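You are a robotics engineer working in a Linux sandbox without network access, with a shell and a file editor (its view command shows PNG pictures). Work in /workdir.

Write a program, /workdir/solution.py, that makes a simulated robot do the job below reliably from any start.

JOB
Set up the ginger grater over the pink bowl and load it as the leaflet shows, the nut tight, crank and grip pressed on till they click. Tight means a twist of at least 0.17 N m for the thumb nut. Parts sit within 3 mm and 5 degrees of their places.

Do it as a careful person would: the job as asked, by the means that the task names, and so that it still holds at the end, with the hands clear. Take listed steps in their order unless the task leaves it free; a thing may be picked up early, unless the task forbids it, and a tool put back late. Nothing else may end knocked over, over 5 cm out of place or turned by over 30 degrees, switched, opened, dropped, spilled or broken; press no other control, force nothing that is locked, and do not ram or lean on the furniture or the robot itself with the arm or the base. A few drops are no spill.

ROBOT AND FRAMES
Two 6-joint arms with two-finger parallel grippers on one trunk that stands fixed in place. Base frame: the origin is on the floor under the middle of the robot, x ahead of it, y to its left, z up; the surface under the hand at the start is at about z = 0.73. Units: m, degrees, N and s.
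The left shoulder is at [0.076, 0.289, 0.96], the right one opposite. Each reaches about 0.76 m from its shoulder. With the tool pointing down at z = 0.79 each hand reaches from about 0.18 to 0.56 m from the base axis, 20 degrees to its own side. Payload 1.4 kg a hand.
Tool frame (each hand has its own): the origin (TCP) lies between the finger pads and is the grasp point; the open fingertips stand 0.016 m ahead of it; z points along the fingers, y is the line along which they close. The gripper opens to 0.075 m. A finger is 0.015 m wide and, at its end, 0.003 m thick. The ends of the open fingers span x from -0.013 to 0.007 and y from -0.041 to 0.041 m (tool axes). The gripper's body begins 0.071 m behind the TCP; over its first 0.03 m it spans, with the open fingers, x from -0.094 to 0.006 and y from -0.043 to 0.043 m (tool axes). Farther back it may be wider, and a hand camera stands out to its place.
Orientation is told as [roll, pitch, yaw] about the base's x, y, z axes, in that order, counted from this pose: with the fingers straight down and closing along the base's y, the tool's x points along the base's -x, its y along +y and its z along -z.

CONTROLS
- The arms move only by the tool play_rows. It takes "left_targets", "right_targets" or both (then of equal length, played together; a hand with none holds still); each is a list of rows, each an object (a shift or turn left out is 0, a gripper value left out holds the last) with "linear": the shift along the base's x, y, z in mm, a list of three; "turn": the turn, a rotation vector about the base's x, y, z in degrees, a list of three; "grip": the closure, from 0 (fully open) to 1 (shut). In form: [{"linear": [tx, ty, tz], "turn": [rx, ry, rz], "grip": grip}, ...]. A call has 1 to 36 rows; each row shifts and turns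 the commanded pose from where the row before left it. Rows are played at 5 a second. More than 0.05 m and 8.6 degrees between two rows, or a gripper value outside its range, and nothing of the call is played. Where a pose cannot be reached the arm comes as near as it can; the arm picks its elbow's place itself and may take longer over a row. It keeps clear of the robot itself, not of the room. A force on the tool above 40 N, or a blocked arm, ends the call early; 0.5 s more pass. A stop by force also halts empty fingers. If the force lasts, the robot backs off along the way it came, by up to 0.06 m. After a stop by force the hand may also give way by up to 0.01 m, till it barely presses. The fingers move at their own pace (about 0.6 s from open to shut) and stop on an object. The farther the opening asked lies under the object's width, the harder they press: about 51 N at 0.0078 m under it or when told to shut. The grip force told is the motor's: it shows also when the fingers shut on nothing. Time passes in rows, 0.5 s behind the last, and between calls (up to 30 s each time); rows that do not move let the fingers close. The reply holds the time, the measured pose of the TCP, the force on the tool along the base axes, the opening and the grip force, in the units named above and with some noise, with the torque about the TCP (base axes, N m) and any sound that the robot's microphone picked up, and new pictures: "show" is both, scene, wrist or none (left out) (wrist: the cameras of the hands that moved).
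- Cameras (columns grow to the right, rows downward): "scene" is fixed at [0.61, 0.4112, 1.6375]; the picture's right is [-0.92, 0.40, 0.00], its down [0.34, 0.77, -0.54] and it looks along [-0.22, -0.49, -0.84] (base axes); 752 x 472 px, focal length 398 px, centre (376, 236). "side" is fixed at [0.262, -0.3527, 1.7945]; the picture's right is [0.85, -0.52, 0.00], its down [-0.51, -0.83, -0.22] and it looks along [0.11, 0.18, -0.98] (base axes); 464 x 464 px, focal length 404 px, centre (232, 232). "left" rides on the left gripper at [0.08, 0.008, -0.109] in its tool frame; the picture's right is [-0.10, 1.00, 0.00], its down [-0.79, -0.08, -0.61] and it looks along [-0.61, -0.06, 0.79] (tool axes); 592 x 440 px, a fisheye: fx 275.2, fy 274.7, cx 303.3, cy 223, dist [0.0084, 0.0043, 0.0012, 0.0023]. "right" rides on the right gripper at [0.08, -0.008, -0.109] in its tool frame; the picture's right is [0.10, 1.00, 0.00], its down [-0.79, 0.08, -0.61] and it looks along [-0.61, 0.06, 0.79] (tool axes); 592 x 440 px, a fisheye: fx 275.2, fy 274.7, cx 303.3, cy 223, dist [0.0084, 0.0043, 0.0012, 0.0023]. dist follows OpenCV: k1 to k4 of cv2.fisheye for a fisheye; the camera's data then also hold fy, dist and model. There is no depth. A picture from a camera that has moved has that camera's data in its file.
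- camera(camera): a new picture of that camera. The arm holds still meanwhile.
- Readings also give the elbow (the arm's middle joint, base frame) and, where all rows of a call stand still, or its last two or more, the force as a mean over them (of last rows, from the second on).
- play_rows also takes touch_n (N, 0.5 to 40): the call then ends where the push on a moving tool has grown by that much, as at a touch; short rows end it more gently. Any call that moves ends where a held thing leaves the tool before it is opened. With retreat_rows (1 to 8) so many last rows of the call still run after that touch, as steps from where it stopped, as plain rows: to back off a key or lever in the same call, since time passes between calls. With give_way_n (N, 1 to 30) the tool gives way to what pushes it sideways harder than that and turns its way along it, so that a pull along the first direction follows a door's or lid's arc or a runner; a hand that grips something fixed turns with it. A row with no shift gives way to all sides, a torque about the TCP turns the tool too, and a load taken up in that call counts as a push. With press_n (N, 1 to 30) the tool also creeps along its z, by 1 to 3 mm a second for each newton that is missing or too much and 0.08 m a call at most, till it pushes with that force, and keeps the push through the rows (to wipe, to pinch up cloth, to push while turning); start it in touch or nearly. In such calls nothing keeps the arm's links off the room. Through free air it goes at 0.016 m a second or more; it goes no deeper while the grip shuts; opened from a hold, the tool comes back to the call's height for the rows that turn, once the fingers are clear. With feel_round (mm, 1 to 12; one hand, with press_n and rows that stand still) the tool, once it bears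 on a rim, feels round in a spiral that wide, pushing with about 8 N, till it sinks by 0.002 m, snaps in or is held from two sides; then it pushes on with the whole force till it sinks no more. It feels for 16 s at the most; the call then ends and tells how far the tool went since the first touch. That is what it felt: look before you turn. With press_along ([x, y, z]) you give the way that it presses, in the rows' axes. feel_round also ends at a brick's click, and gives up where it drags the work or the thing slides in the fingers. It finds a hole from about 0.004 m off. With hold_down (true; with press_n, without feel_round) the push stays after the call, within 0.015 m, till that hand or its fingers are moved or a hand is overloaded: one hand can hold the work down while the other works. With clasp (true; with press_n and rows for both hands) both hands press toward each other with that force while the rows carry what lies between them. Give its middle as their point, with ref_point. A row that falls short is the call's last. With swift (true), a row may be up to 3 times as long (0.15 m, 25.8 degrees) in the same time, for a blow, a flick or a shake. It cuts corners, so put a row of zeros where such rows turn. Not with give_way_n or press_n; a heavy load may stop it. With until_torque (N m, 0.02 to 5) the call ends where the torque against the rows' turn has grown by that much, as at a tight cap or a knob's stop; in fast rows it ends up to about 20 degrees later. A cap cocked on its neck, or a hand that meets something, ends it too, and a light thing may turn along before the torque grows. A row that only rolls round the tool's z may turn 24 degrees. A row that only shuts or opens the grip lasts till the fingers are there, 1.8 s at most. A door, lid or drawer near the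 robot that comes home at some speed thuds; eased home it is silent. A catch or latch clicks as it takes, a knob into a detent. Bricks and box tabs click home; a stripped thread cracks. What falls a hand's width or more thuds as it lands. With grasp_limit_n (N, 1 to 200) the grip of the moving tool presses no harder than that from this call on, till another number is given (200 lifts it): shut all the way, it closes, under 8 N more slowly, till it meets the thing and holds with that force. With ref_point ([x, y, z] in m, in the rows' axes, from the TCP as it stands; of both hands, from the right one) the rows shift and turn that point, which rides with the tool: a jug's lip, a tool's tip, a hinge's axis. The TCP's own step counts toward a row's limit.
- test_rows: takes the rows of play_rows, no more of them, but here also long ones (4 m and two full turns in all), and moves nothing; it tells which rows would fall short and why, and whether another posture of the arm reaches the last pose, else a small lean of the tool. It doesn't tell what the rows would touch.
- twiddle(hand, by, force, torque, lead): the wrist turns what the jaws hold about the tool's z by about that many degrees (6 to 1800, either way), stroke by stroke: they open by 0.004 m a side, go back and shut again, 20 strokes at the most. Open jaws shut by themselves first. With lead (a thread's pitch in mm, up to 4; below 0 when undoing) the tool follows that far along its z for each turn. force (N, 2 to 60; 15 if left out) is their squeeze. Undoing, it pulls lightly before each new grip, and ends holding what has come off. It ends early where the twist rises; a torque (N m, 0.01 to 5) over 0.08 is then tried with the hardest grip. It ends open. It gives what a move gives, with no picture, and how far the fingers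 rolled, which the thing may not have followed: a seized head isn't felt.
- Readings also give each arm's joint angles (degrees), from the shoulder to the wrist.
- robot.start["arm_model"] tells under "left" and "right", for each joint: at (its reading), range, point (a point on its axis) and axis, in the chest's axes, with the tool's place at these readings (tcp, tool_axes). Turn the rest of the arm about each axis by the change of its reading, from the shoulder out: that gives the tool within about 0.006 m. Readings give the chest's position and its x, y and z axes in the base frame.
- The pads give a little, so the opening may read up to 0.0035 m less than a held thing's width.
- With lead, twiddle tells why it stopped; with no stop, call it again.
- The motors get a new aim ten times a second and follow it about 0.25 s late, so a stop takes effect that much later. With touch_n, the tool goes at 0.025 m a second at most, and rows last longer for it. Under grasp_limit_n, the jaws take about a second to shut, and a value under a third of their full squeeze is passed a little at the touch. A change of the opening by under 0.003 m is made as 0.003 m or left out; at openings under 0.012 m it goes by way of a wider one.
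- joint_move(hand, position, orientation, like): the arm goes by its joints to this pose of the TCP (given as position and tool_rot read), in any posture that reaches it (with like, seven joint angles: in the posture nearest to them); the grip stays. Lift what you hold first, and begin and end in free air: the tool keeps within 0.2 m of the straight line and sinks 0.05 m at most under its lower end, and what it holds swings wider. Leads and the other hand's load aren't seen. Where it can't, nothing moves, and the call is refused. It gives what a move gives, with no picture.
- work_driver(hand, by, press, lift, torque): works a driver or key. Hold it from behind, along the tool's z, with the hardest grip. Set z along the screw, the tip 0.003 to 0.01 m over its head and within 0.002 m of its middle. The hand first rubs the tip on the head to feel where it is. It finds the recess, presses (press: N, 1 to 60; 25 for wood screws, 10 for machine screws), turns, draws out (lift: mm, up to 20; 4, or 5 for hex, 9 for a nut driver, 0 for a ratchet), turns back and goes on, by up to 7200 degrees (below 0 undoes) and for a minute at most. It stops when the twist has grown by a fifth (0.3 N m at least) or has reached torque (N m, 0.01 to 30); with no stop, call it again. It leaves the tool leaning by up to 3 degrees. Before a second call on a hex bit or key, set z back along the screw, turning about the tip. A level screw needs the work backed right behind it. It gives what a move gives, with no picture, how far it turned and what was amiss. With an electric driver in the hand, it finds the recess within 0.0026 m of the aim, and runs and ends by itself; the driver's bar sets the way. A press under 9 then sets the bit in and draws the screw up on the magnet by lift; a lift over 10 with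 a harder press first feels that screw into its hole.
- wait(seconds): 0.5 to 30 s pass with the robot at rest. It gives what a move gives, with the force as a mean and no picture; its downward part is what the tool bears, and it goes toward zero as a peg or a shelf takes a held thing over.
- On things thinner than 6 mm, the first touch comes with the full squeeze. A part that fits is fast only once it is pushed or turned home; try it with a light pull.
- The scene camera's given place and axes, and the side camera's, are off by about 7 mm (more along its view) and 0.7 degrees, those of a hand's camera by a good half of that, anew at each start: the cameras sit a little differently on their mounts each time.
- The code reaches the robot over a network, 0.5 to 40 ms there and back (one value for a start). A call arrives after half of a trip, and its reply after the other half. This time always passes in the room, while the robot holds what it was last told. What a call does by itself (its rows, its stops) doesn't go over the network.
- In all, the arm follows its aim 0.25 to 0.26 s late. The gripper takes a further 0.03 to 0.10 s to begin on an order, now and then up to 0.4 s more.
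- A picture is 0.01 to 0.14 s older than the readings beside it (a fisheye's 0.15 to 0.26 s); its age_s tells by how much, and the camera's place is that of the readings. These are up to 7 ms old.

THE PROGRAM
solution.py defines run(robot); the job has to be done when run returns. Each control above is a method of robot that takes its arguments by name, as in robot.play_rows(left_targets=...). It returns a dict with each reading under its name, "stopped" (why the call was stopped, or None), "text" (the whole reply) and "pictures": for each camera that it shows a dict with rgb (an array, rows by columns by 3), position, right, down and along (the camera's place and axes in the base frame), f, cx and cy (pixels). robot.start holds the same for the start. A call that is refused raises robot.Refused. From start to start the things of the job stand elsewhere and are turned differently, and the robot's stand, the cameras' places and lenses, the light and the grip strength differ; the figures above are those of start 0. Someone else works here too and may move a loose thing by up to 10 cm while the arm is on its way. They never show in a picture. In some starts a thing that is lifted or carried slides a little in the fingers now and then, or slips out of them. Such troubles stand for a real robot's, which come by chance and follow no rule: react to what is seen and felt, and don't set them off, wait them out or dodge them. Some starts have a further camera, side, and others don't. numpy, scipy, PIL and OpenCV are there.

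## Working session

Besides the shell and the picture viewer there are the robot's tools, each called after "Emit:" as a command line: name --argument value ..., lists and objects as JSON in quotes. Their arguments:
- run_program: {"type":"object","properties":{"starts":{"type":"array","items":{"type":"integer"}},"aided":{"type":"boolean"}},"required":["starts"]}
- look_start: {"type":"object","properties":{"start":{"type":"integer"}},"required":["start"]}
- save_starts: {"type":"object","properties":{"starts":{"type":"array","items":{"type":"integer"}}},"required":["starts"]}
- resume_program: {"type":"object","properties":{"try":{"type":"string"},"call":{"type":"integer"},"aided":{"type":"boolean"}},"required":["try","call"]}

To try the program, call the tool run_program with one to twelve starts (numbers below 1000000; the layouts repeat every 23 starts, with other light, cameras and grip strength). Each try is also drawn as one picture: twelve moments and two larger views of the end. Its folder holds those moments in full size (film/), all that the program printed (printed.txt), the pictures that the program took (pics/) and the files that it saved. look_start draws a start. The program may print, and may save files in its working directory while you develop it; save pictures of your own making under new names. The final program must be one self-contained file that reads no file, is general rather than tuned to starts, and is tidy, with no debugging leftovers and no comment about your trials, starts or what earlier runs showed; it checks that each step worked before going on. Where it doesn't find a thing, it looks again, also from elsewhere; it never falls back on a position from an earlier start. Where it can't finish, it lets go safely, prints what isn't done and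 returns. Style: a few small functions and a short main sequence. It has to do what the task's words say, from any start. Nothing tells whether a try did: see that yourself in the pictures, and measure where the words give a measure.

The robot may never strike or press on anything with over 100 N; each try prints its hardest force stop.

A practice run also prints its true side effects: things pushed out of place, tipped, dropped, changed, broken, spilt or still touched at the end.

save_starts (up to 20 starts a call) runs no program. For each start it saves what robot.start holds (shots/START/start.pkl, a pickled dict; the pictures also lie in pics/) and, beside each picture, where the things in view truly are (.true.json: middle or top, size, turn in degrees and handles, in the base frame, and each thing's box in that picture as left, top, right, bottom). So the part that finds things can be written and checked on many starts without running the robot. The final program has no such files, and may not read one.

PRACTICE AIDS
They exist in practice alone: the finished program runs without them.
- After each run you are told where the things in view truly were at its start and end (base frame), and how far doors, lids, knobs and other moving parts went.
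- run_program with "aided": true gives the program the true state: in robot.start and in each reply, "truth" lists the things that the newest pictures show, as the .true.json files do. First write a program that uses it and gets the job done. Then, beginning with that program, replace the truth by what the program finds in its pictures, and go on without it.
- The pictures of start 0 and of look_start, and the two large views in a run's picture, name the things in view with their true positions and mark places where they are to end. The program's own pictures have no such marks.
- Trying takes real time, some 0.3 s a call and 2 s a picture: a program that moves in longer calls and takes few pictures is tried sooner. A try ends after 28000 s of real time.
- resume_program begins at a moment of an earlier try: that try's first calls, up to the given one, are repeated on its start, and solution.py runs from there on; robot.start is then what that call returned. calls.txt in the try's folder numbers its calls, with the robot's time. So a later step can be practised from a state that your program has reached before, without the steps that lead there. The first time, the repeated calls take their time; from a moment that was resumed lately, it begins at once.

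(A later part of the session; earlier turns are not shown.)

```bash
cd /workdir/dev; cat > t_256.py <<'E'
exec(open('load.py').read())
from PIL import Image
run='080_start256'
def pic(n):
    f=glob.glob(f'/workdir/runs/{run}/pics/{n}_*.png')[0]; j=json.load(open(f[:-3]+'json')); j['rgb']=np.array(Image.open(f).convert('RGB'))
    eye=np.eye(4); eye[:3,:3]=np.array([j['right'],j['down'],j['along']]).T; eye[:3,3]=np.array(j['position'])*1000
    u,_,vt=np.linalg.svd(eye[:3,:3]); eye[:3,:3]=u@vt
    return View(j,None),eye
col=shift(60,-11,15.2); hou=col@shift(-5.5,11,52); bw=shift(-39,0,15.7)
ims=[]; W=on_table(437.8,-63.9,-124)
for n in (859,859,861,863,879,922,1041):
    v,eye=pic(n)
    group=[(BASE.shape,EYE),(COLUMN.shape,col),(HOUSING.shape,hou)]
    g=inv(eye)@W
    tool=inv(MOUNT['left'])
    hand=[(PALM,tool)]+[(FINGER,tool@np.diag([1,s,1,1])@shift(y=37.5 if n<870 else 28)) for s in (1,-1)]
    best=best_fit(v,group,g,spread(3,1.5),[(BOWL.shape,g@bw),(DRUM.shape,g@hou@DRUM_PLACE)]+hand)
    P=best.pose; W=eye@P
    bl=[(HOUSING.shape,P@hou),(COLUMN.shape,P@col),(BASE.shape,P),(DRUM.shape,P@hou@DRUM_PLACE)]+hand
    fb=best_fit(v,[(BOWL.shape,EYE)],P@bw,spread(9,9,2,2,2,0.1),bl)
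    f0=best_fit(v,[(BOWL.shape,EYE)],P@bw,spread(1,1),bl)
    T=inv(P)@tool
    c,r=hand_balls(T[None],np.array([75. if n<870 else 56]))
    gaps=BOWL.shape.gap(at(inv(bw),c[0]))-r
    print(n,'base',round(best.score,2),W[:3,3],round(yaw_of(W),1),'bowl',round(fb.score,2),to_step(inv(P@bw)@fb.pose),'tight',round(f0.score,2),'gap',round(gaps.min(),1),HAND_BALLS[gaps.argmin()])
    if n==879: print(inv(hou@DRUM_PLACE)@T, T)
    ims.append(overlay(v,[(group,P),([(BOWL.shape,EYE)],P@bw)],400,text=str(n)))
sheet(ims[1:],3)
E
timeout 200 python3 t_256.py; sed -n 70,108p ../src/30*; grep -n "^PALM" -A3 ../src/*
```

```text
859 base 0.64 [437.75 -64.04 731.93] -124.0 bowl 0.93 [-2.87 -0.76  5.14  2.02 -0.01 -0.  ] tight 0.51 gap 33.6 [-80.  29. -73.  18.   0.]
859 base 0.73 [439.44 -61.74 737.25] -124.2 bowl 0.93 [ 0.25 -0.6   0.45 -0.22  0.48 -0.  ] tight 0.93 gap 31.0 [-80.  29. -73.  18.   0.]
861 base 0.71 [437.86 -63.4  737.06] -124.3 bowl 0.93 [ 0.29 -0.49  0.14 -0.53  1.02 -0.  ] tight 0.93 gap 8.2 [-80.  29. -73.  18.   0.]
863 base 0.65 [437.93 -62.48 737.86] -124.2 bowl 0.91 [ 1.39  0.74  0.27  0.08  0.41 -0.  ] tight 0.88 gap -3.0 [-80.  29. -73.  18.   0.]
879 base 0.69 [436.5  -63.47 738.43] -124.3 bowl 0.92 [ 2.32  5.4   1.39  1.69 -0.6  -0.  ] tight 0.31 gap -5.0 [-80.  29. -73.  18.   0.]
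[[ 0.7  -0.43 -0.57 -3.7 ]
 [-0.34 -0.9   0.27 -0.25]
 [-0.63 -0.   -0.78 49.07]
 [ 0.    0.    0.    1.  ]] [[  0.63   0.     0.78   2.63]
 [ -0.34  -0.9    0.27  -0.25]
 [  0.7   -0.43  -0.57 115.8 ]
 [  0.     0.     0.     1.  ]]
922 base 0.72 [436.38 -63.63 738.13] -124.2 bowl 0.92 [ 2.36  5.51  1.48  1.73 -0.65 -0.  ] tight 0.33 gap -4.9 [-80.  29. -73.  18.   0.]
1041 base 0.61 [434.73 -62.51 739.67] -123.2 bowl 0.79 [ 9.4   9.63  0.47 -0.66 -0.15  0.  ] tight 0.15 gap -11.0 [-80.  29. -73.  18.   0.]
        self.widths = np.array([width for width, grasps in pinches for _ in grasps])
        points = np.vstack([shape.corners, shape.lines[:, :3]])
        self.skin = points[np.unique((points / 14).round(), axis=0, return_index=True)[1]]


ROUND = 24
FINGER = finger_shape()
PALM = Shape([box((-94, 6), both(43), (-85, -62)), lathe([(-200, 30), (-85, 30)], shift(-44))])
BASE = Kind(base_shape(), twin=half_turn("z"))
BOWL = Kind(bowl_shape(), [(4, pinch((59.5, 0, 52), 90, lean=8))], ROUND, squeeze=25, weight=1.2)
COLUMN = Kind(Shape([slab(both(18), both(53), (0, 6), 8), box(both(16), both(15, 11), (3.4, 52), 2.6),
                     box(*square(10.1, (52, 67.9), y=11)), wedge(square(10.1, 67.9, y=11), square(8, 70, y=11))],
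                    [lathe([(0, 4.6), (6, 4.6)], shift(y=41)), lathe([(0, 3.6), (6, 3.6)], shift(y=-41))],
                    tint=RED, tinted=(-1, 52.5)),
              [(30, pinch((0, 11, 40))), (32, pinch((0, 11, 40), 90))], twin=half_turn("z", 0, 11), weight=2)
NUT = Kind(Shape([lathe([(0, 8), (6.4, 8)]), lathe([(6.4, 12.1), (19, 12.1)])], [lathe([(0, 2.9), (19, 2.9)])], tint=TAN, matt=False),
           [(24.2, pinch((0, 0, 13), bite=7)), (24.2, pinch((0, 0, 13), bite=4, tilts=[*range(30, 90, 5), *range(275, 335, 5)])),
            (24.2, pinch((0, 0, 9.5), bite=3, tilts=range(90, 271, 5))), (19, pinch((0, 0, 9.5), bite=4, lean=90, tilts=[0]))], ROUND)
NUT.falls = np.array([*NUT.falls, half_turn("x", 0, 0, 9.5)])
BARREL = shift(z=52.3) @ turn("y", 90)
HOUSING = Kind(Shape([lathe([(-39.3, 30), (39.3, 30)], BARREL), box((-37, 34.06), both(20.9), (67.3, 97)),
                      box((-14.5, 25.6), both(17.5), (0, 21))],
                     [lathe([(-39.3, 25.76), (34, 25.76)], BARREL), lathe([(34, 8.5), (39.3, 8.5)], BARREL),
                      box((-33.9, 31), both(17.8), (83.6, 97)), box(both(28.8, -1.5), both(14.6), (52.3, 83.6)),
                      wedge(square(12, 0, 5.5), square(10.4, 2, 5.5)), box(*square(10.4, (2, 18), 5.5))], tint=RED),
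               [(41.8, pinch((0, 0, 88))), (60, pinch((0, 0, 52.3))), (40.1, pinch((5.5, 0, 10), 90, bite=0)),
                *((3.1, pinch((x, 0, 93), 90, bite=4)) for x in (32.5, -35.5))],
               twin=half_turn("z"), weight=1.6)
DRUM = Kind(Shape([lathe([(36.5, 28.5), (58.5, 28.5)]), lathe([(-33.4, 25.3), (36.5, 25.3)]),
                   lathe([(-44.6, 7.5), (-33.4, 7.5)]), box(*square(5.05, (-58.5, -44.6)))],
                  [lathe([(-31, 22.9), (58.5, 22.9)], creases=(1,))], [ring(shift(z=-31), 25.3)], DARK, (36, 59)),
            [(57, pinch((0, 0, 49), yaw)) for yaw in range(0, 90, 15)]
            + [(50.6, pinch((0, 0, -26), yaw, 1.5, tilts=[*range(115, 150, 5), *range(215, 250, 5)])) for yaw in (-5, 0, 5)],
            4, [shift(z=28.5) @ turn("y", -90), shift(z=26.8) @ turn("y", -87.4)], weight=1.3)
DRUM.shape.patches.append(circle(shift(z=-33), 25.3, 24))
CRANK = Kind(Shape([box(*square(12, (0, 18))), box((12, 56), both(8), (0, 14)),
                    lathe([(0, 8), (14, 8)], shift(56)), lathe([(14, 4), (29.7, 4)], shift(56))],
                   [wedge(square(6.8, 0), square(5.3, 1.5)), box(*square(5.3, (1.5, 13)))], tint=DARK, tinted=(-1, 18.5)),
             [*((14, pinch((x, 0, 7), bite=4, lean=90)) for x in (32, 37, 42)), (18, pinch((0, 0, 9), bite=4, lean=90)),
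../src/30_parts.py:77:PALM = Shape([box((-94, 6), both(43), (-85, -62)), lathe([(-200, 30), (-85, 30)], shift(-44))])
../src/30_parts.py-78-BASE = Kind(base_shape(), twin=half_turn("z"))
../src/30_parts.py-79-BOWL = Kind(bowl_shape(), [(4, pinch((59.5, 0, 52), 90, lean=8))], ROUND, squeeze=25, weight=1.2)
../src/30_parts.py-80-COLUMN = Kind(Shape([slab(both(18), both(53), (0, 6), 8), box(both(16), both(15, 11), (3.4, 52), 2.6),
```

View /workdir/v/a.png

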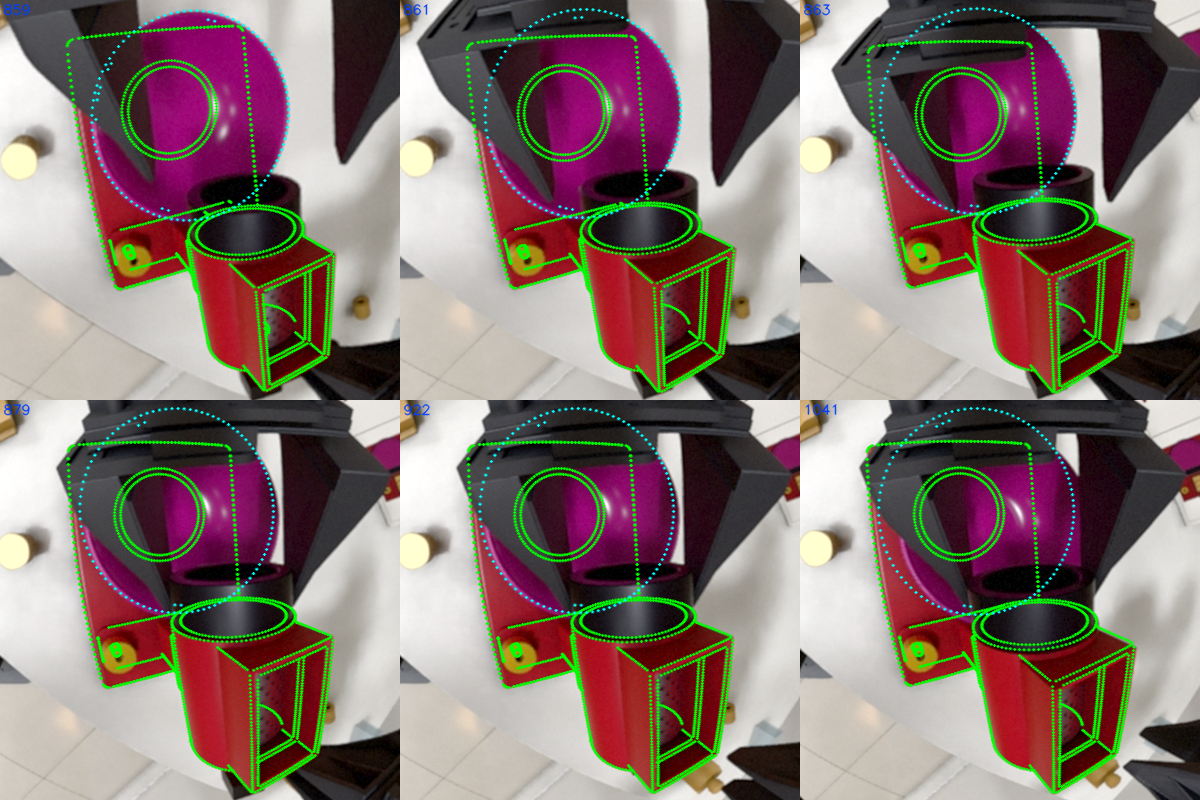

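```bash
cd /workdir/dev; cat t_mid.py | head -30; cat > t_back.py <<'E'
exec(open('load.py').read())
class R:
    start=pickle.load(open(sorted(glob.glob('/workdir/shots/*/start.pkl'))[0],'rb'))
w=World(R()); w.table=np.array([(200,-500),(200,500),(680,500),(680,-500.)])
w.left.read=np.array([20,-10,110,65,0,0.]); w.right.read=np.array([-20,-10,110,65,0,0.])
def setup(x,y,yaw,roll):
    w.base.put(w,on_table(x,y,yaw),spread(1)); w.bowl.put(w.base,shift(-39,0,15.7),spread(1)); w.column.put(w.base,shift(60,-11,15.2),spread(1))
    w.housing.put(w.column,shift(-5.5,11,52),spread(1)); w.drum.put(w.housing,DRUM_PLACE@turn('z',roll),spread(1))
    for t in (w.base,w.bowl,w.column,w.housing,w.drum): t.known=2
rng=np.random.default_rng(0)
cases=[(438,-63,-124,r) for r in (0,-9,-18)]
while len(cases)<28:
    x,y,a=rng.uniform((325,-115,-135),(465,145,-80))
    if off_site(np.array(x+1j*y),np.exp(1j*np.radians(a)))<1: cases.append((x,y,a,rng.uniform(-20,0)))
for c in cases:
    setup(*c); arm,drum=w.left,w.drum; way=-drum.pose[:3,2]
    before,after=grasp_costs(arm,drum,[drum.pose,drum.pose],(0,0,0),20,28*way,DRUM); costs=before+np.minimum(after,10)
    tools=(drum.pose@DRUM.folds)[:,None]@DRUM.grasps
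    ok=np.isfinite(costs); g=np.full(costs.shape,-9.)
    if not ok.any(): print(np.round(c),'none'); continue
    g[ok]=gap_to([(BOWL.shape,w.bowl.pose)],*hand_balls(tools[ok],np.full(ok.sum(),75.)))
    out=[]
    for m in (0,10,15,20):
        k=np.where(g>m,costs,np.inf); i=np.unravel_index(k.argmin(),k.shape)
        j=arm.joints_for(tools[i]); out.append('%5.1f gap %4.1f tilt %2.0f str %2.0f sl %2.0f'%(k[i],g[i],np.degrees(np.arcsin(-tools[i][2,2])),norm(arm.strain(j,28*way)),slack(j)))
    print(np.round(c),' | '.join(out))
E
timeout 60 python3 t_back.py
```

```text
exec(open('fake.py').read().split("if __name__=='__main__'")[0])
i=int(sys.argv[1]); w=full(i); _D.f=open(f'/tmp/mid{i}.txt','w')
S=pickle.load(open(f'/tmp/states{i}.pkl','rb')); _ph=G['photograph']; out=[]
G['photograph']=lambda a:a.lens; restore(w,S['first ginger']); G['photograph']=_ph
xs=[1.0,[9.0,11.5,13,15][i%4]]
def _spot(g): g.put(g.parent,shift(xs.pop(0) if xs else g.place[0,3])@STANDING,spread(0))
G['spot_ginger']=_spot
_lo=lower
def _lower(a,seat): out.append(f'lower x={seat.place[0,3]:.1f} short={seat.short} close={(inv(w.hopper.pose)@a.pose)[:2,1].round(1)}'); _lo(a,seat)
G['lower']=_lower
t0=time.time()
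for name,step,arg in steps(w)[-3:]:
    for tr in range(4):
        try: _D.depth=0; step(arg); break
        except Setback as e: out.append(str(e)[:30]); free_hands(w.arms)
    else: out.append('FAILED')
print(i,*out,f'{time.time()-t0:.0f}s',sep=' | ',flush=True)
[ 438  -63 -124    0]   6.2 gap 10.6 tilt 38 str 15 sl 33 |   6.2 gap 10.6 tilt 38 str 15 sl 33 |   7.0 gap 24.8 tilt 48 str 19 sl 34 |   7.0 gap 24.8 tilt 48 str 19 sl 34
[ 438  -63 -124   -9]   6.5 gap  7.0 tilt 36 str 15 sl 31 |   7.0 gap 19.5 tilt 44 str 19 sl 34 |   7.0 gap 19.5 tilt 44 str 19 sl 34 |   7.4 gap 28.7 tilt 49 str 19 sl 27
[ 438  -63 -124  -18]   6.2 gap  9.4 tilt 38 str 15 sl 32 |   7.0 gap 23.0 tilt 47 str 19 sl 34 |   7.0 gap 23.0 tilt 47 str 19 sl 34 |   7.0 gap 23.0 tilt 47 str 19 sl 34
[ 410.   75. -105.   -1.]   5.6 gap 16.9 tilt 40 str 14 sl 33 |   5.6 gap 16.9 tilt 40 str 14 sl 33 |   5.6 gap 16.9 tilt 40 str 14 sl 33 |   6.4 gap 33.8 tilt 50 str 18 sl 29
[ 446.   26. -119.  -12.]   6.2 gap 12.1 tilt 39 str 15 sl 30 |   6.2 gap 12.1 tilt 39 str 15 sl 30 |   6.9 gap 27.0 tilt 49 str 18 sl 36 |   6.9 gap 27.0 tilt 49 str 18 sl 36
[ 416.   45. -114.   -0.]   6.0 gap 10.6 tilt 38 str 14 sl 32 |   6.0 gap 10.6 tilt 38 str 14 sl 32 |   6.1 gap 17.5 tilt 40 str 14 sl 28 |   6.8 gap 24.8 tilt 48 str 18 sl 36
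[462.  63. -99.  -6.]   5.8 gap 14.6 tilt 40 str 14 sl 24 |   5.8 gap 14.6 tilt 40 str 14 sl 24 |   6.9 gap 30.5 tilt 50 str 18 sl 21 |   6.9 gap 30.5 tilt 50 str 18 sl 21
[ 399.  -34. -108.   -2.]   6.1 gap 16.5 tilt 40 str 14 sl 15 |   6.1 gap 16.5 tilt 40 str 14 sl 15 |   6.1 gap 16.5 tilt 40 str 14 sl 15 |   7.3 gap 33.1 tilt 50 str 18 sl 14
[ 456.  -22. -104.  -14.]   6.3 gap 16.9 tilt 40 str 15 sl 14 |   6.3 gap 16.9 tilt 40 str 15 sl 14 |   6.3 gap 16.9 tilt 40 str 15 sl 14 |   7.4 gap 33.7 tilt 50 str 18 sl 14
[ 408.  -27. -113.   -2.]   5.8 gap 16.5 tilt 40 str 15 sl 26 |   5.8 gap 16.5 tilt 40 str 15 sl 26 |   5.8 gap 16.5 tilt 40 str 15 sl 26 |   6.7 gap 33.2 tilt 50 str 18 sl 23
[ 448. -100. -117.  -17.]   6.2 gap  9.8 tilt 38 str 15 sl 22 |   6.6 gap 16.6 tilt 40 str 15 sl 20 |   6.6 gap 16.6 tilt 40 str 15 sl 20 |   7.3 gap 23.6 tilt 47 str 19 sl 20
[ 338.   36. -119.   -7.]   5.7 gap 14.4 tilt 40 str 14 sl 34 |   5.7 gap 14.4 tilt 40 str 14 sl 34 |   6.5 gap 30.3 tilt 50 str 17 sl 35 |   6.5 gap 30.3 tilt 50 str 17 sl 35
[ 387.  133. -108.  -11.]   5.8 gap 12.1 tilt 39 str 14 sl 33 |   5.8 gap 12.1 tilt 39 str 14 sl 33 |   6.2 gap 15.9 tilt 40 str 14 sl 27 |   6.7 gap 27.0 tilt 49 str 18 sl 43
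[ 389.   82. -108.   -9.]   5.8 gap 13.1 tilt 39 str 14 sl 33 |   5.8 gap 13.1 tilt 39 str 14 sl 33 |   6.5 gap 28.4 tilt 49 str 17 sl 33 |   6.5 gap 28.4 tilt 49 str 17 sl 33
[435.  -7. -95.  -6.]   6.5 gap 11.7 tilt 10 str 11 sl 14 |   6.5 gap 11.7 tilt 10 str 11 sl 14 |   6.8 gap 16.8 tilt 20 str 15 sl 22 |   7.5 gap 29.5 tilt 30 str 20 sl 32
[ 440.   10. -122.   -4.]   6.2 gap  9.0 tilt 37 str 15 sl 31 |   7.0 gap 22.4 tilt 46 str 19 sl 41 |   7.0 gap 22.4 tilt 46 str 19 sl 41 |   7.0 gap 22.4 tilt 46 str 19 sl 41
[ 454.  -46. -105.  -11.]   6.5 gap 15.7 tilt 40 str 15 sl 13 |   6.5 gap 15.7 tilt 40 str 15 sl 13 |   6.5 gap 15.7 tilt 40 str 15 sl 13 |   7.6 gap 32.0 tilt 50 str 18 sl 13
[ 327.   82. -107.   -1.]   5.5 gap 16.9 tilt 40 str 13 sl 34 |   5.5 gap 16.9 tilt 40 str 13 sl 34 |   5.5 gap 16.9 tilt 40 str 13 sl 34 |   6.3 gap 33.7 tilt 50 str 17 sl 29
[ 404.  -48. -122.   -2.]   6.1 gap  9.7 tilt 38 str 15 sl 33 |   6.2 gap 16.5 tilt 40 str 15 sl 28 |   6.2 gap 16.5 tilt 40 str 15 sl 28 |   6.9 gap 23.5 tilt 47 str 18 sl 31
[ 357.  -83. -119.   -8.]   6.0 gap 14.3 tilt 40 str 14 sl 20 |   6.0 gap 14.3 tilt 40 str 14 sl 20 |   7.1 gap 30.1 tilt 50 str 18 sl 18 |   7.1 gap 30.1 tilt 50 str 18 sl 18
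[ 403.   96. -104.  -14.]   5.6 gap 17.2 tilt 40 str 14 sl 35 |   5.6 gap 17.2 tilt 40 str 14 sl 35 |   5.6 gap 17.2 tilt 40 str 14 sl 35 |   6.4 gap 34.1 tilt 50 str 17 sl 32
[ 383.   98. -101.   -1.]   5.5 gap 17.2 tilt 40 str 14 sl 31 |   5.5 gap 17.2 tilt 40 str 14 sl 31 |   5.5 gap 17.2 tilt 40 str 14 sl 31 |   6.4 gap 34.1 tilt 50 str 17 sl 27
[ 377.   29. -102.   -3.]   5.9 gap 16.1 tilt 40 str 14 sl 17 |   5.9 gap 16.1 tilt 40 str 14 sl 17 |   5.9 gap 16.1 tilt 40 str 14 sl 17 |   7.1 gap 32.6 tilt 50 str 17 sl 15
[ 331.   99. -112.   -3.]   5.5 gap 15.9 tilt 40 str 14 sl 35 |   5.5 gap 15.9 tilt 40 str 14 sl 35 |   5.5 gap 15.9 tilt 40 str 14 sl 35 |   6.4 gap 32.3 tilt 50 str 17 sl 40
[416. -44. -96.  -1.]   5.5 gap 11.1 tilt 10 str 11 sl 16 |   5.5 gap 11.1 tilt 10 str 11 sl 16 |   6.0 gap 15.7 tilt  9 str 12 sl 22 |   7.3 gap 31.2 tilt 30 str 20 sl 32
[ 378.   -3. -108.   -0.]   5.8 gap 17.3 tilt 40 str 14 sl 19 |   5.8 gap 17.3 tilt 40 str 14 sl 19 |   5.8 gap 17.3 tilt 40 str 14 sl 19 |   6.9 gap 34.3 tilt 50 str 18 sl 17
[ 434.  -35. -120.   -3.]   6.2 gap  9.5 tilt 38 str 15 sl 32 |   6.9 gap 23.2 tilt 47 str 18 sl 33 |   6.9 gap 23.2 tilt 47 str 18 sl 33 |   6.9 gap 23.2 tilt 47 str 18 sl 33
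[ 448.   18. -116.   -0.]   6.1 gap 10.6 tilt 38 str 15 sl 32 |   6.1 gap 10.6 tilt 38 str 15 sl 32 |   6.9 gap 24.8 tilt 48 str 18 sl 36 |   6.9 gap 24.8 tilt 48 str 18 sl 36
```

```bash
cd /workdir/dev; python3 - <<'E'
exec(open('sub.py').read())
sub('67','''def best_grasp(arm, thing, kind, push=(0, 0, 0), angle=0):''','''def best_grasp(arm, thing, kind, push=(0, 0, 0), angle=0, handicap=0):''')
sub('67','''    costs = before + np.minimum(after, 10)
''','''    costs = before + np.minimum(after, 10) + handicap
''')
sub('78','''    """Takes hold of the drum with the left hand, and keeps it pushed into the housing."""
    arm, drum, way = world.left, world.drum, -world.drum.pose[:3, 2]
    take_hold(arm, drum, *best_grasp(arm, drum, DRUM, (8 if angle else 28) * way, angle))
''','''    """Takes hold of the drum with the left hand, well clear of the bowl, and keeps it pushed into the housing."""
    arm, drum, way = world.left, world.drum, -world.drum.pose[:3, 2]
    gaps = gap_to([(BOWL.shape, world.bowl.pose)], *hand_balls(drum.pose @ DRUM.folds[:, None] @ DRUM.grasps, 75))
    take_hold(arm, drum, *best_grasp(arm, drum, DRUM, (8 if angle else 28) * way, angle, 3 * (gaps < 12)))
''')
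sub('80','''def steps(w):''','''BOWL_PLACE = shift(-39, 0, 15.7)


def check_bowl(world):
    """Looks whether the bowl is still in its ring, after the hands have worked close over it."""
    bowl = world.bowl
    rest(world.right)
    point_camera(world.left, bowl.middle, [bowl, world.base])
    bowl.put(world.base, BOWL_PLACE, spread(8, 8, 1, 1, 1, 0.1))
    view = photograph(world.left)
    observe(view, world.base, world.column, world.housing)
    if observe(view, bowl).score < SEEN or norm((bowl.place - BOWL_PLACE)[:3, 3]) > 5:
        raise Setback("the bowl is not seen in its ring")


def steps(w):''')
sub('80','Seat(w.bowl, w.base, shift(-39, 0, 15.7), 3, push=2)','Seat(w.bowl, w.base, BOWL_PLACE, 3, push=2)')
sub('80','''27, push=2))]''','''27, push=2)),
            ("keeping the bowl in its ring", check_bowl, w)]''')
E
python3 build.py; python3 lint.py; diff ../old/solution_080.py ../solution.py | grep -c '^[<>]'
cat > t_back2.py <<'E'
exec(open('t_back.py').read().split('rng=')[0])
class Stop(Exception): pass
def take_hold(arm,drum,g,wd):
    t=drum.pose@g; print('tilt',np.degrees(np.arcsin(-t[2,2])).round(),'gap',gap_to([(BOWL.shape,w.bowl.pose)],*hand_balls(t[None],np.array([75.]))),wd); raise Stop
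for c in [(438,-63,-124,-9),(410,75,-105,-1),(416,45,-114,0)]:
    for a in (0,25):
        setup(*c)
        try: back_drum(w,a)
        except Stop: pass
# the bowl check on saved pictures
from PIL import Image
rest=point_camera=lambda *a:None
for n in (859,861,879,1041):
    f=glob.glob(f'/workdir/runs/080_start256/pics/{n}_*.png')[0]; j=json.load(open(f[:-3]+'json')); j['rgb']=np.array(Image.open(f).convert('RGB'))
    eye=np.eye(4); eye[:3,:3]=np.array([j['right'],j['down'],j['along']]).T; eye[:3,3]=np.array(j['position'])*1000
    u,_,vt=np.linalg.svd(eye[:3,:3]); eye[:3,:3]=u@vt
    w=World(R()); setup(437.5,-63,-124.2,-9); w.base.put(w,shift(437.5,-63,737.5)@turn('z',-124.2),spread(1))
    a=w.left; a.read=a.joints_for(eye@inv(MOUNT['left'])); a.correct(0); a.width=75 if n<870 else 56
    photograph=lambda arm:View(j,arm.camera)
    try: check_bowl(w); r='ok'
    except Setback as e: r=e
    print(n,r,(w.bowl.place-BOWL_PLACE)[:3,3])
E
timeout 60 python3 t_back2.py; cd ../runs; for d in $(ls -dt 0[67]* | sed 's/_.*//' | uniq | head -14); do echo $d $(ls -d ${d}_* | wc -l) $(stat -c %y ${d}_*/solution.py | sort | head -1 | cut -c12-19) $(stat -c %y ${d}_*/printed.txt | sort | tail -1| cut -c12-19); done
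```

```text
unused globals []
max line 148
29
tilt 44.0 gap [19.49] 57.0
tilt 49.0 gap [28.65] 57.0
tilt 40.0 gap [17.07] 57.0
tilt 50.0 gap [33.97] 57.0
tilt 40.0 gap [17.56] 57.0
tilt 48.0 gap [24.84] 57.0
859 ok [ 0.45 -1.29  0.02]
861 ok [ 0.24 -1.94  0.04]
879 ok [1.44 2.45 0.36]
1041 the bowl is not seen in its ring [8.43 4.83 0.14]
079 12 22:39:32 00:10:04
078 12 20:55:15 22:23:16
077 12 19:39:15 20:51:30
076 12 18:17:50 19:28:47
075 1 17:20:34 18:13:25
074 12 15:13:17 16:57:05
073 1 14:55:36 15:09:45
072 2 11:56:30 12:14:57
071 12 10:53:07 11:50:50
070 12 09:44:30 10:37:48
071 12 10:53:07 11:50:50
070 12 09:44:30 10:37:48
069 1 09:33:09 09:39:52
068 1 09:27:18 09:31:41
```

Emit:
run_program --starts '[279,302]'

```text
start 279: the program ran to its end; ended at 1875 s after 1422 calls; force stops 0; side effects: none; picture: runs/081_start279/film.png
truly, at the start (base frame, m): grater base middle [0.529, -0.121, 0.745], turned 172.0 degrees; catch bowl middle [0.545, 0.14, 0.76], turned 159.0 degrees; grater column middle [0.351, -0.222, 0.765], turned -10.0 degrees; drum housing middle [0.627, -0.306, 0.778], turned -30.0 degrees; grating drum middle [0.386, 0.14, 0.764], turned 77.0 degrees; feed hopper middle [0.5, -0.605, 0.758], turned -133.0 degrees; ginger chunk middle [0.359, 0.024, 0.748], turned -36.0 degrees; ginger chunk middle [0.405, 0.314, 0.748], turned 85.0 degrees; pusher middle [0.37, -0.46, 0.764], turned 171.0 degrees; thumb nut middle [0.66, -0.492, 0.739], turned 46.0 degrees; grater crank middle [0.492, -0.318, 0.74], turned 137.0 degrees; crank grip middle [0.553, -0.474, 0.742], turned 151.0 degrees; drum cradle middle [0.389, 0.15, 0.742], turned -103.0 degrees
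truly, at the end (base frame, m): grater base middle [0.435, -0.05, 0.745], turned -118.0 degrees; catch bowl middle [0.453, -0.017, 0.774], turned 141.0 degrees; grater column middle [0.396, -0.098, 0.779], turned -118.0 degrees; drum housing middle [0.408, -0.098, 0.844], turned -116.0 degrees; grating drum middle [0.41, -0.095, 0.847], turned 154.0 degrees; feed hopper middle [0.408, -0.097, 0.907], turned -116.0 degrees; ginger chunk middle [0.416, -0.083, 0.89], turned -3.0 degrees; ginger chunk middle [0.403, -0.107, 0.89], turned -93.0 degrees; pusher middle [0.407, -0.096, 0.943], turned -116.0 degrees; thumb nut middle [0.361, -0.079, 0.76], turned 173.0 degrees; grater crank middle [0.382, -0.148, 0.821], turned 156.0 degrees; crank grip middle [0.373, -0.161, 0.792], turned -26.0 degrees; drum cradle middle [0.388, 0.149, 0.742], turned -103.0 degrees
hopper: the hopper is not where it was
The grater is set up and loaded.

start 302: the program ran to its end; ended at 1899 s after 1414 calls; force stops 0; side effects: none; picture: runs/081_start302/film.png
truly, at the start (base frame, m): grater base middle [0.529, -0.121, 0.745], turned 172.0 degrees; catch bowl middle [0.545, 0.14, 0.76], turned 159.0 degrees; grater column middle [0.351, -0.222, 0.765], turned -10.0 degrees; drum housing middle [0.627, -0.306, 0.778], turned -30.0 degrees; grating drum middle [0.386, 0.14, 0.764], turned 77.0 degrees; feed hopper middle [0.5, -0.605, 0.758], turned -133.0 degrees; ginger chunk middle [0.359, 0.024, 0.748], turned -36.0 degrees; ginger chunk middle [0.405, 0.314, 0.748], turned 85.0 degrees; pusher middle [0.37, -0.46, 0.764], turned 171.0 degrees; thumb nut middle [0.66, -0.492, 0.739], turned 46.0 degrees; grater crank middle [0.492, -0.318, 0.74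], turned 137.0 degrees; crank grip middle [0.553, -0.474, 0.742], turned 151.0 degrees; drum cradle middle [0.389, 0.15, 0.742], turned -103.0 degrees
truly, at the end (base frame, m): grater base middle [0.452, -0.061, 0.745], turned -112.0 degrees; catch bowl middle [0.468, -0.026, 0.774], turned 130.0 degrees; grater column middle [0.419, -0.113, 0.779], turned -112.0 degrees; drum housing middle [0.431, -0.112, 0.844], turned -110.0 degrees; grating drum middle [0.432, -0.108, 0.847], turned 160.0 degrees; feed hopper middle [0.431, -0.109, 0.907], turned -109.0 degrees; ginger chunk middle [0.438, -0.095, 0.89], turned 48.0 degrees; ginger chunk middle [0.426, -0.12, 0.89], turned -131.0 degrees; pusher middle [0.432, -0.109, 0.942], turned -109.0 degrees; thumb nut middle [0.382, -0.098, 0.76], turned -86.0 degrees; grater crank middle [0.41, -0.163, 0.821], turned 163.0 degrees; crank grip middle [0.402, -0.177, 0.793], turned -20.0 degrees; drum cradle middle [0.389, 0.15, 0.742], turned -104.0 degrees
The grater is set up and loaded.
```

```bash
cd /workdir; cp solution.py old/solution_081.py; cp -r src old/src_081; cat > dev/ends.py <<'E'
import sys,numpy as np
names='bowl column housing drum hopper g1 g2 pusher nut crank grip'.split()
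for line in sys.stdin:
    v=line.split(); 
    if not v: continue
    s=v[0]; x=np.array(v[1:],float); b=x[:3]; a=np.radians(x[3]); P=x[4:].reshape(-1,3)-b
    R=np.array([[np.cos(a),np.sin(a),0],[-np.sin(a),np.cos(a),0],[0,0,1]])
    print(s,*('%s(%.0f,%.0f,%.0f)'%(n,*p) for n,p in zip(names,P@R.T)))
E
python3 dev/ends.py <<'E'
279 435 -50 745 -118 453 -17 774 396 -98 779 408 -98 844 410 -95 847 408 -97 907 416 -83 890 403 -107 890 407 -96 943 361 -79 760 382 -148 821 373 -161 792
302 452 -61 745 -112 468 -26 774 419 -113 779 431 -112 844 432 -108 847 431 -109 907 438 -95 890 426 -120 890 432 -109 942 382 -98 760 410 -163 821 402 -177 793
E
```

```text
279 bowl(-38,0,29) column(61,-12,34) housing(55,-1,99) drum(51,-1,102) hopper(54,-2,162) g1(38,-1,145) g2(65,-1,145) pusher(54,-3,198) nut(60,-52,15) crank(111,-1,76) grip(127,-3,47)
302 bowl(-38,2,29) column(61,-11,34) housing(55,-0,99) drum(51,-1,102) hopper(52,-1,162) g1(37,-0,145) g2(64,-2,145) pusher(52,-1,197) nut(61,-51,15) crank(110,-1,76) grip(126,-3,48)
```

View /workdir/runs/081_start279/film.png

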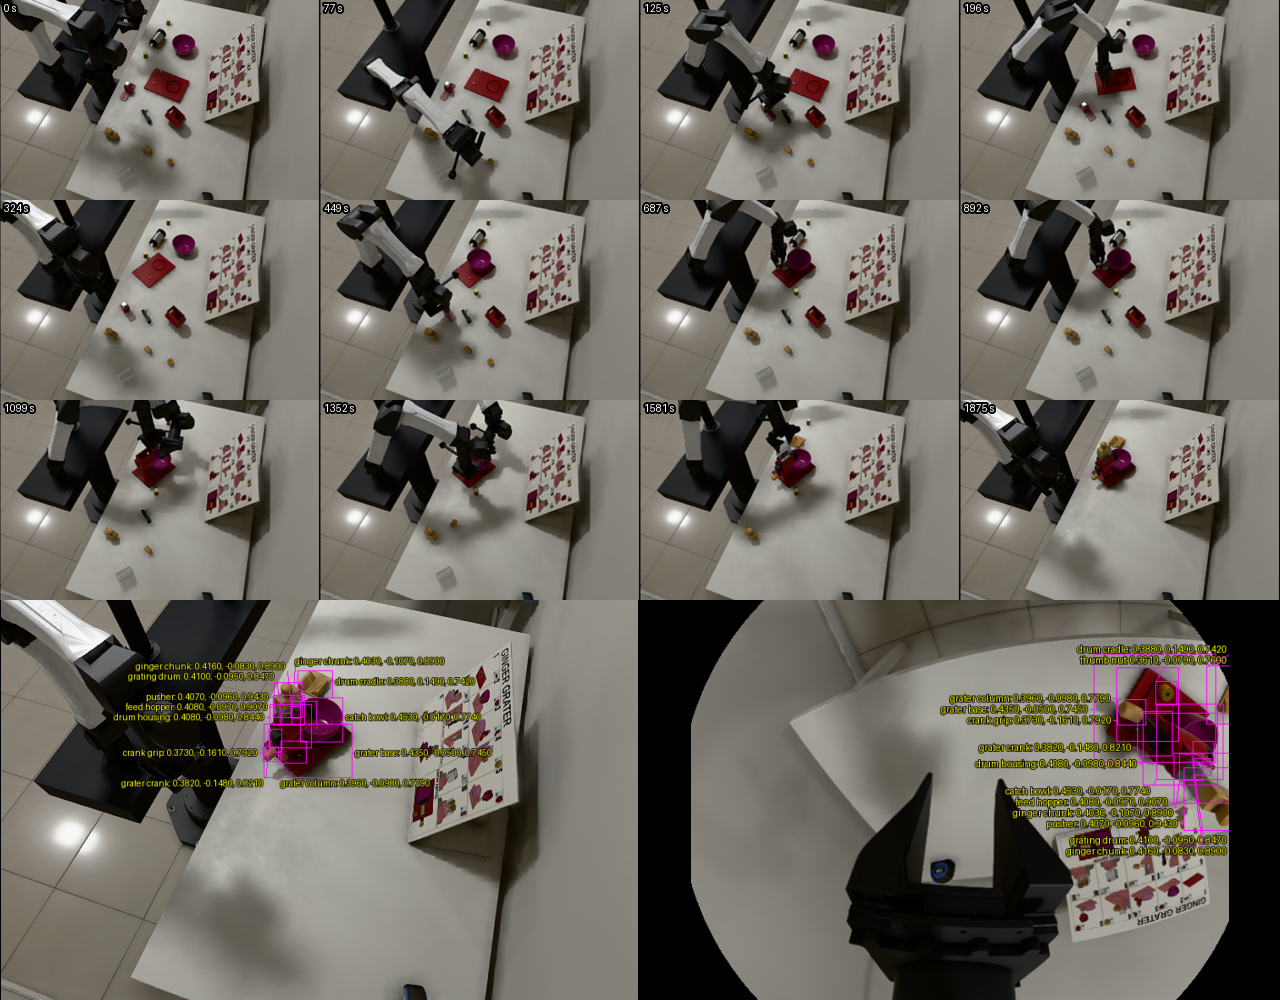

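```bash
cd /workdir/runs; stat -c '%y %n' 081_*/solution.py 081_*/printed.txt 081_*/film.png 080_*/printed.txt 080_start254/solution.py /workdir/solution.py | cut -c12-19,36-
```

```text
02:21:55 081_start279/solution.py
02:21:55 081_start302/solution.py
03:01:12 081_start279/printed.txt
02:59:20 081_start302/printed.txt
00:00:00 081_start279/film.png
00:00:00 081_start302/film.png
00:57:47 080_start254/printed.txt
01:04:28 080_start255/printed.txt
01:07:37 080_start256/printed.txt
01:02:46 080_start257/printed.txt
01:01:22 080_start258/printed.txt
01:00:43 080_start259/printed.txt
01:01:51 080_start260/printed.txt
01:08:18 080_start261/printed.txt
01:16:37 080_start262/printed.txt
01:01:36 080_start263/printed.txt
01:06:10 080_start264/printed.txt
01:03:04 080_start265/printed.txt
00:24:01 080_start254/solution.py
02:21:09 /workdir/solution.py
```

```bash
cd /workdir; cmp solution.py runs/081_start279/solution.py && echo "identical to the tried file"; python3 -m py_compile solution.py && echo compiles; grep -nE "open\(|pickle|imwrite|truth|np\.load|np\.save|debug" solution.py; grep -nE "^(import|from) " solution.py; grep -n "print(" solution.py; cat runs/080_start2{57,58,59,60,61,62,63,64,65}/printed.txt | sort | uniq -c
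```

```text
identical to the tried file
compiles
2:import contextlib
3:import functools
4:import itertools
5:import math
7:import cv2
8:import numpy as np
9:from scipy.sparse.csgraph import dijkstra
10:from scipy.spatial import ConvexHull
11:from scipy.spatial.distance import cdist
2278:            print(f"{name}: {trouble}")
2290:    print("Not done: " + ", ".join(left) if left else "The grater is set up and loaded.")
      9 The grater is set up and loaded.
      1 column: the column slipped out of the fingers
      1 crank: the right hand met something
      1 grip: the grip is not where it was
      1 setting the base in reach: the base is not where it was
      1 setting the base in reach: the crank slipped out of the fingers
      1 thumb nut: the nut is not where it was
```

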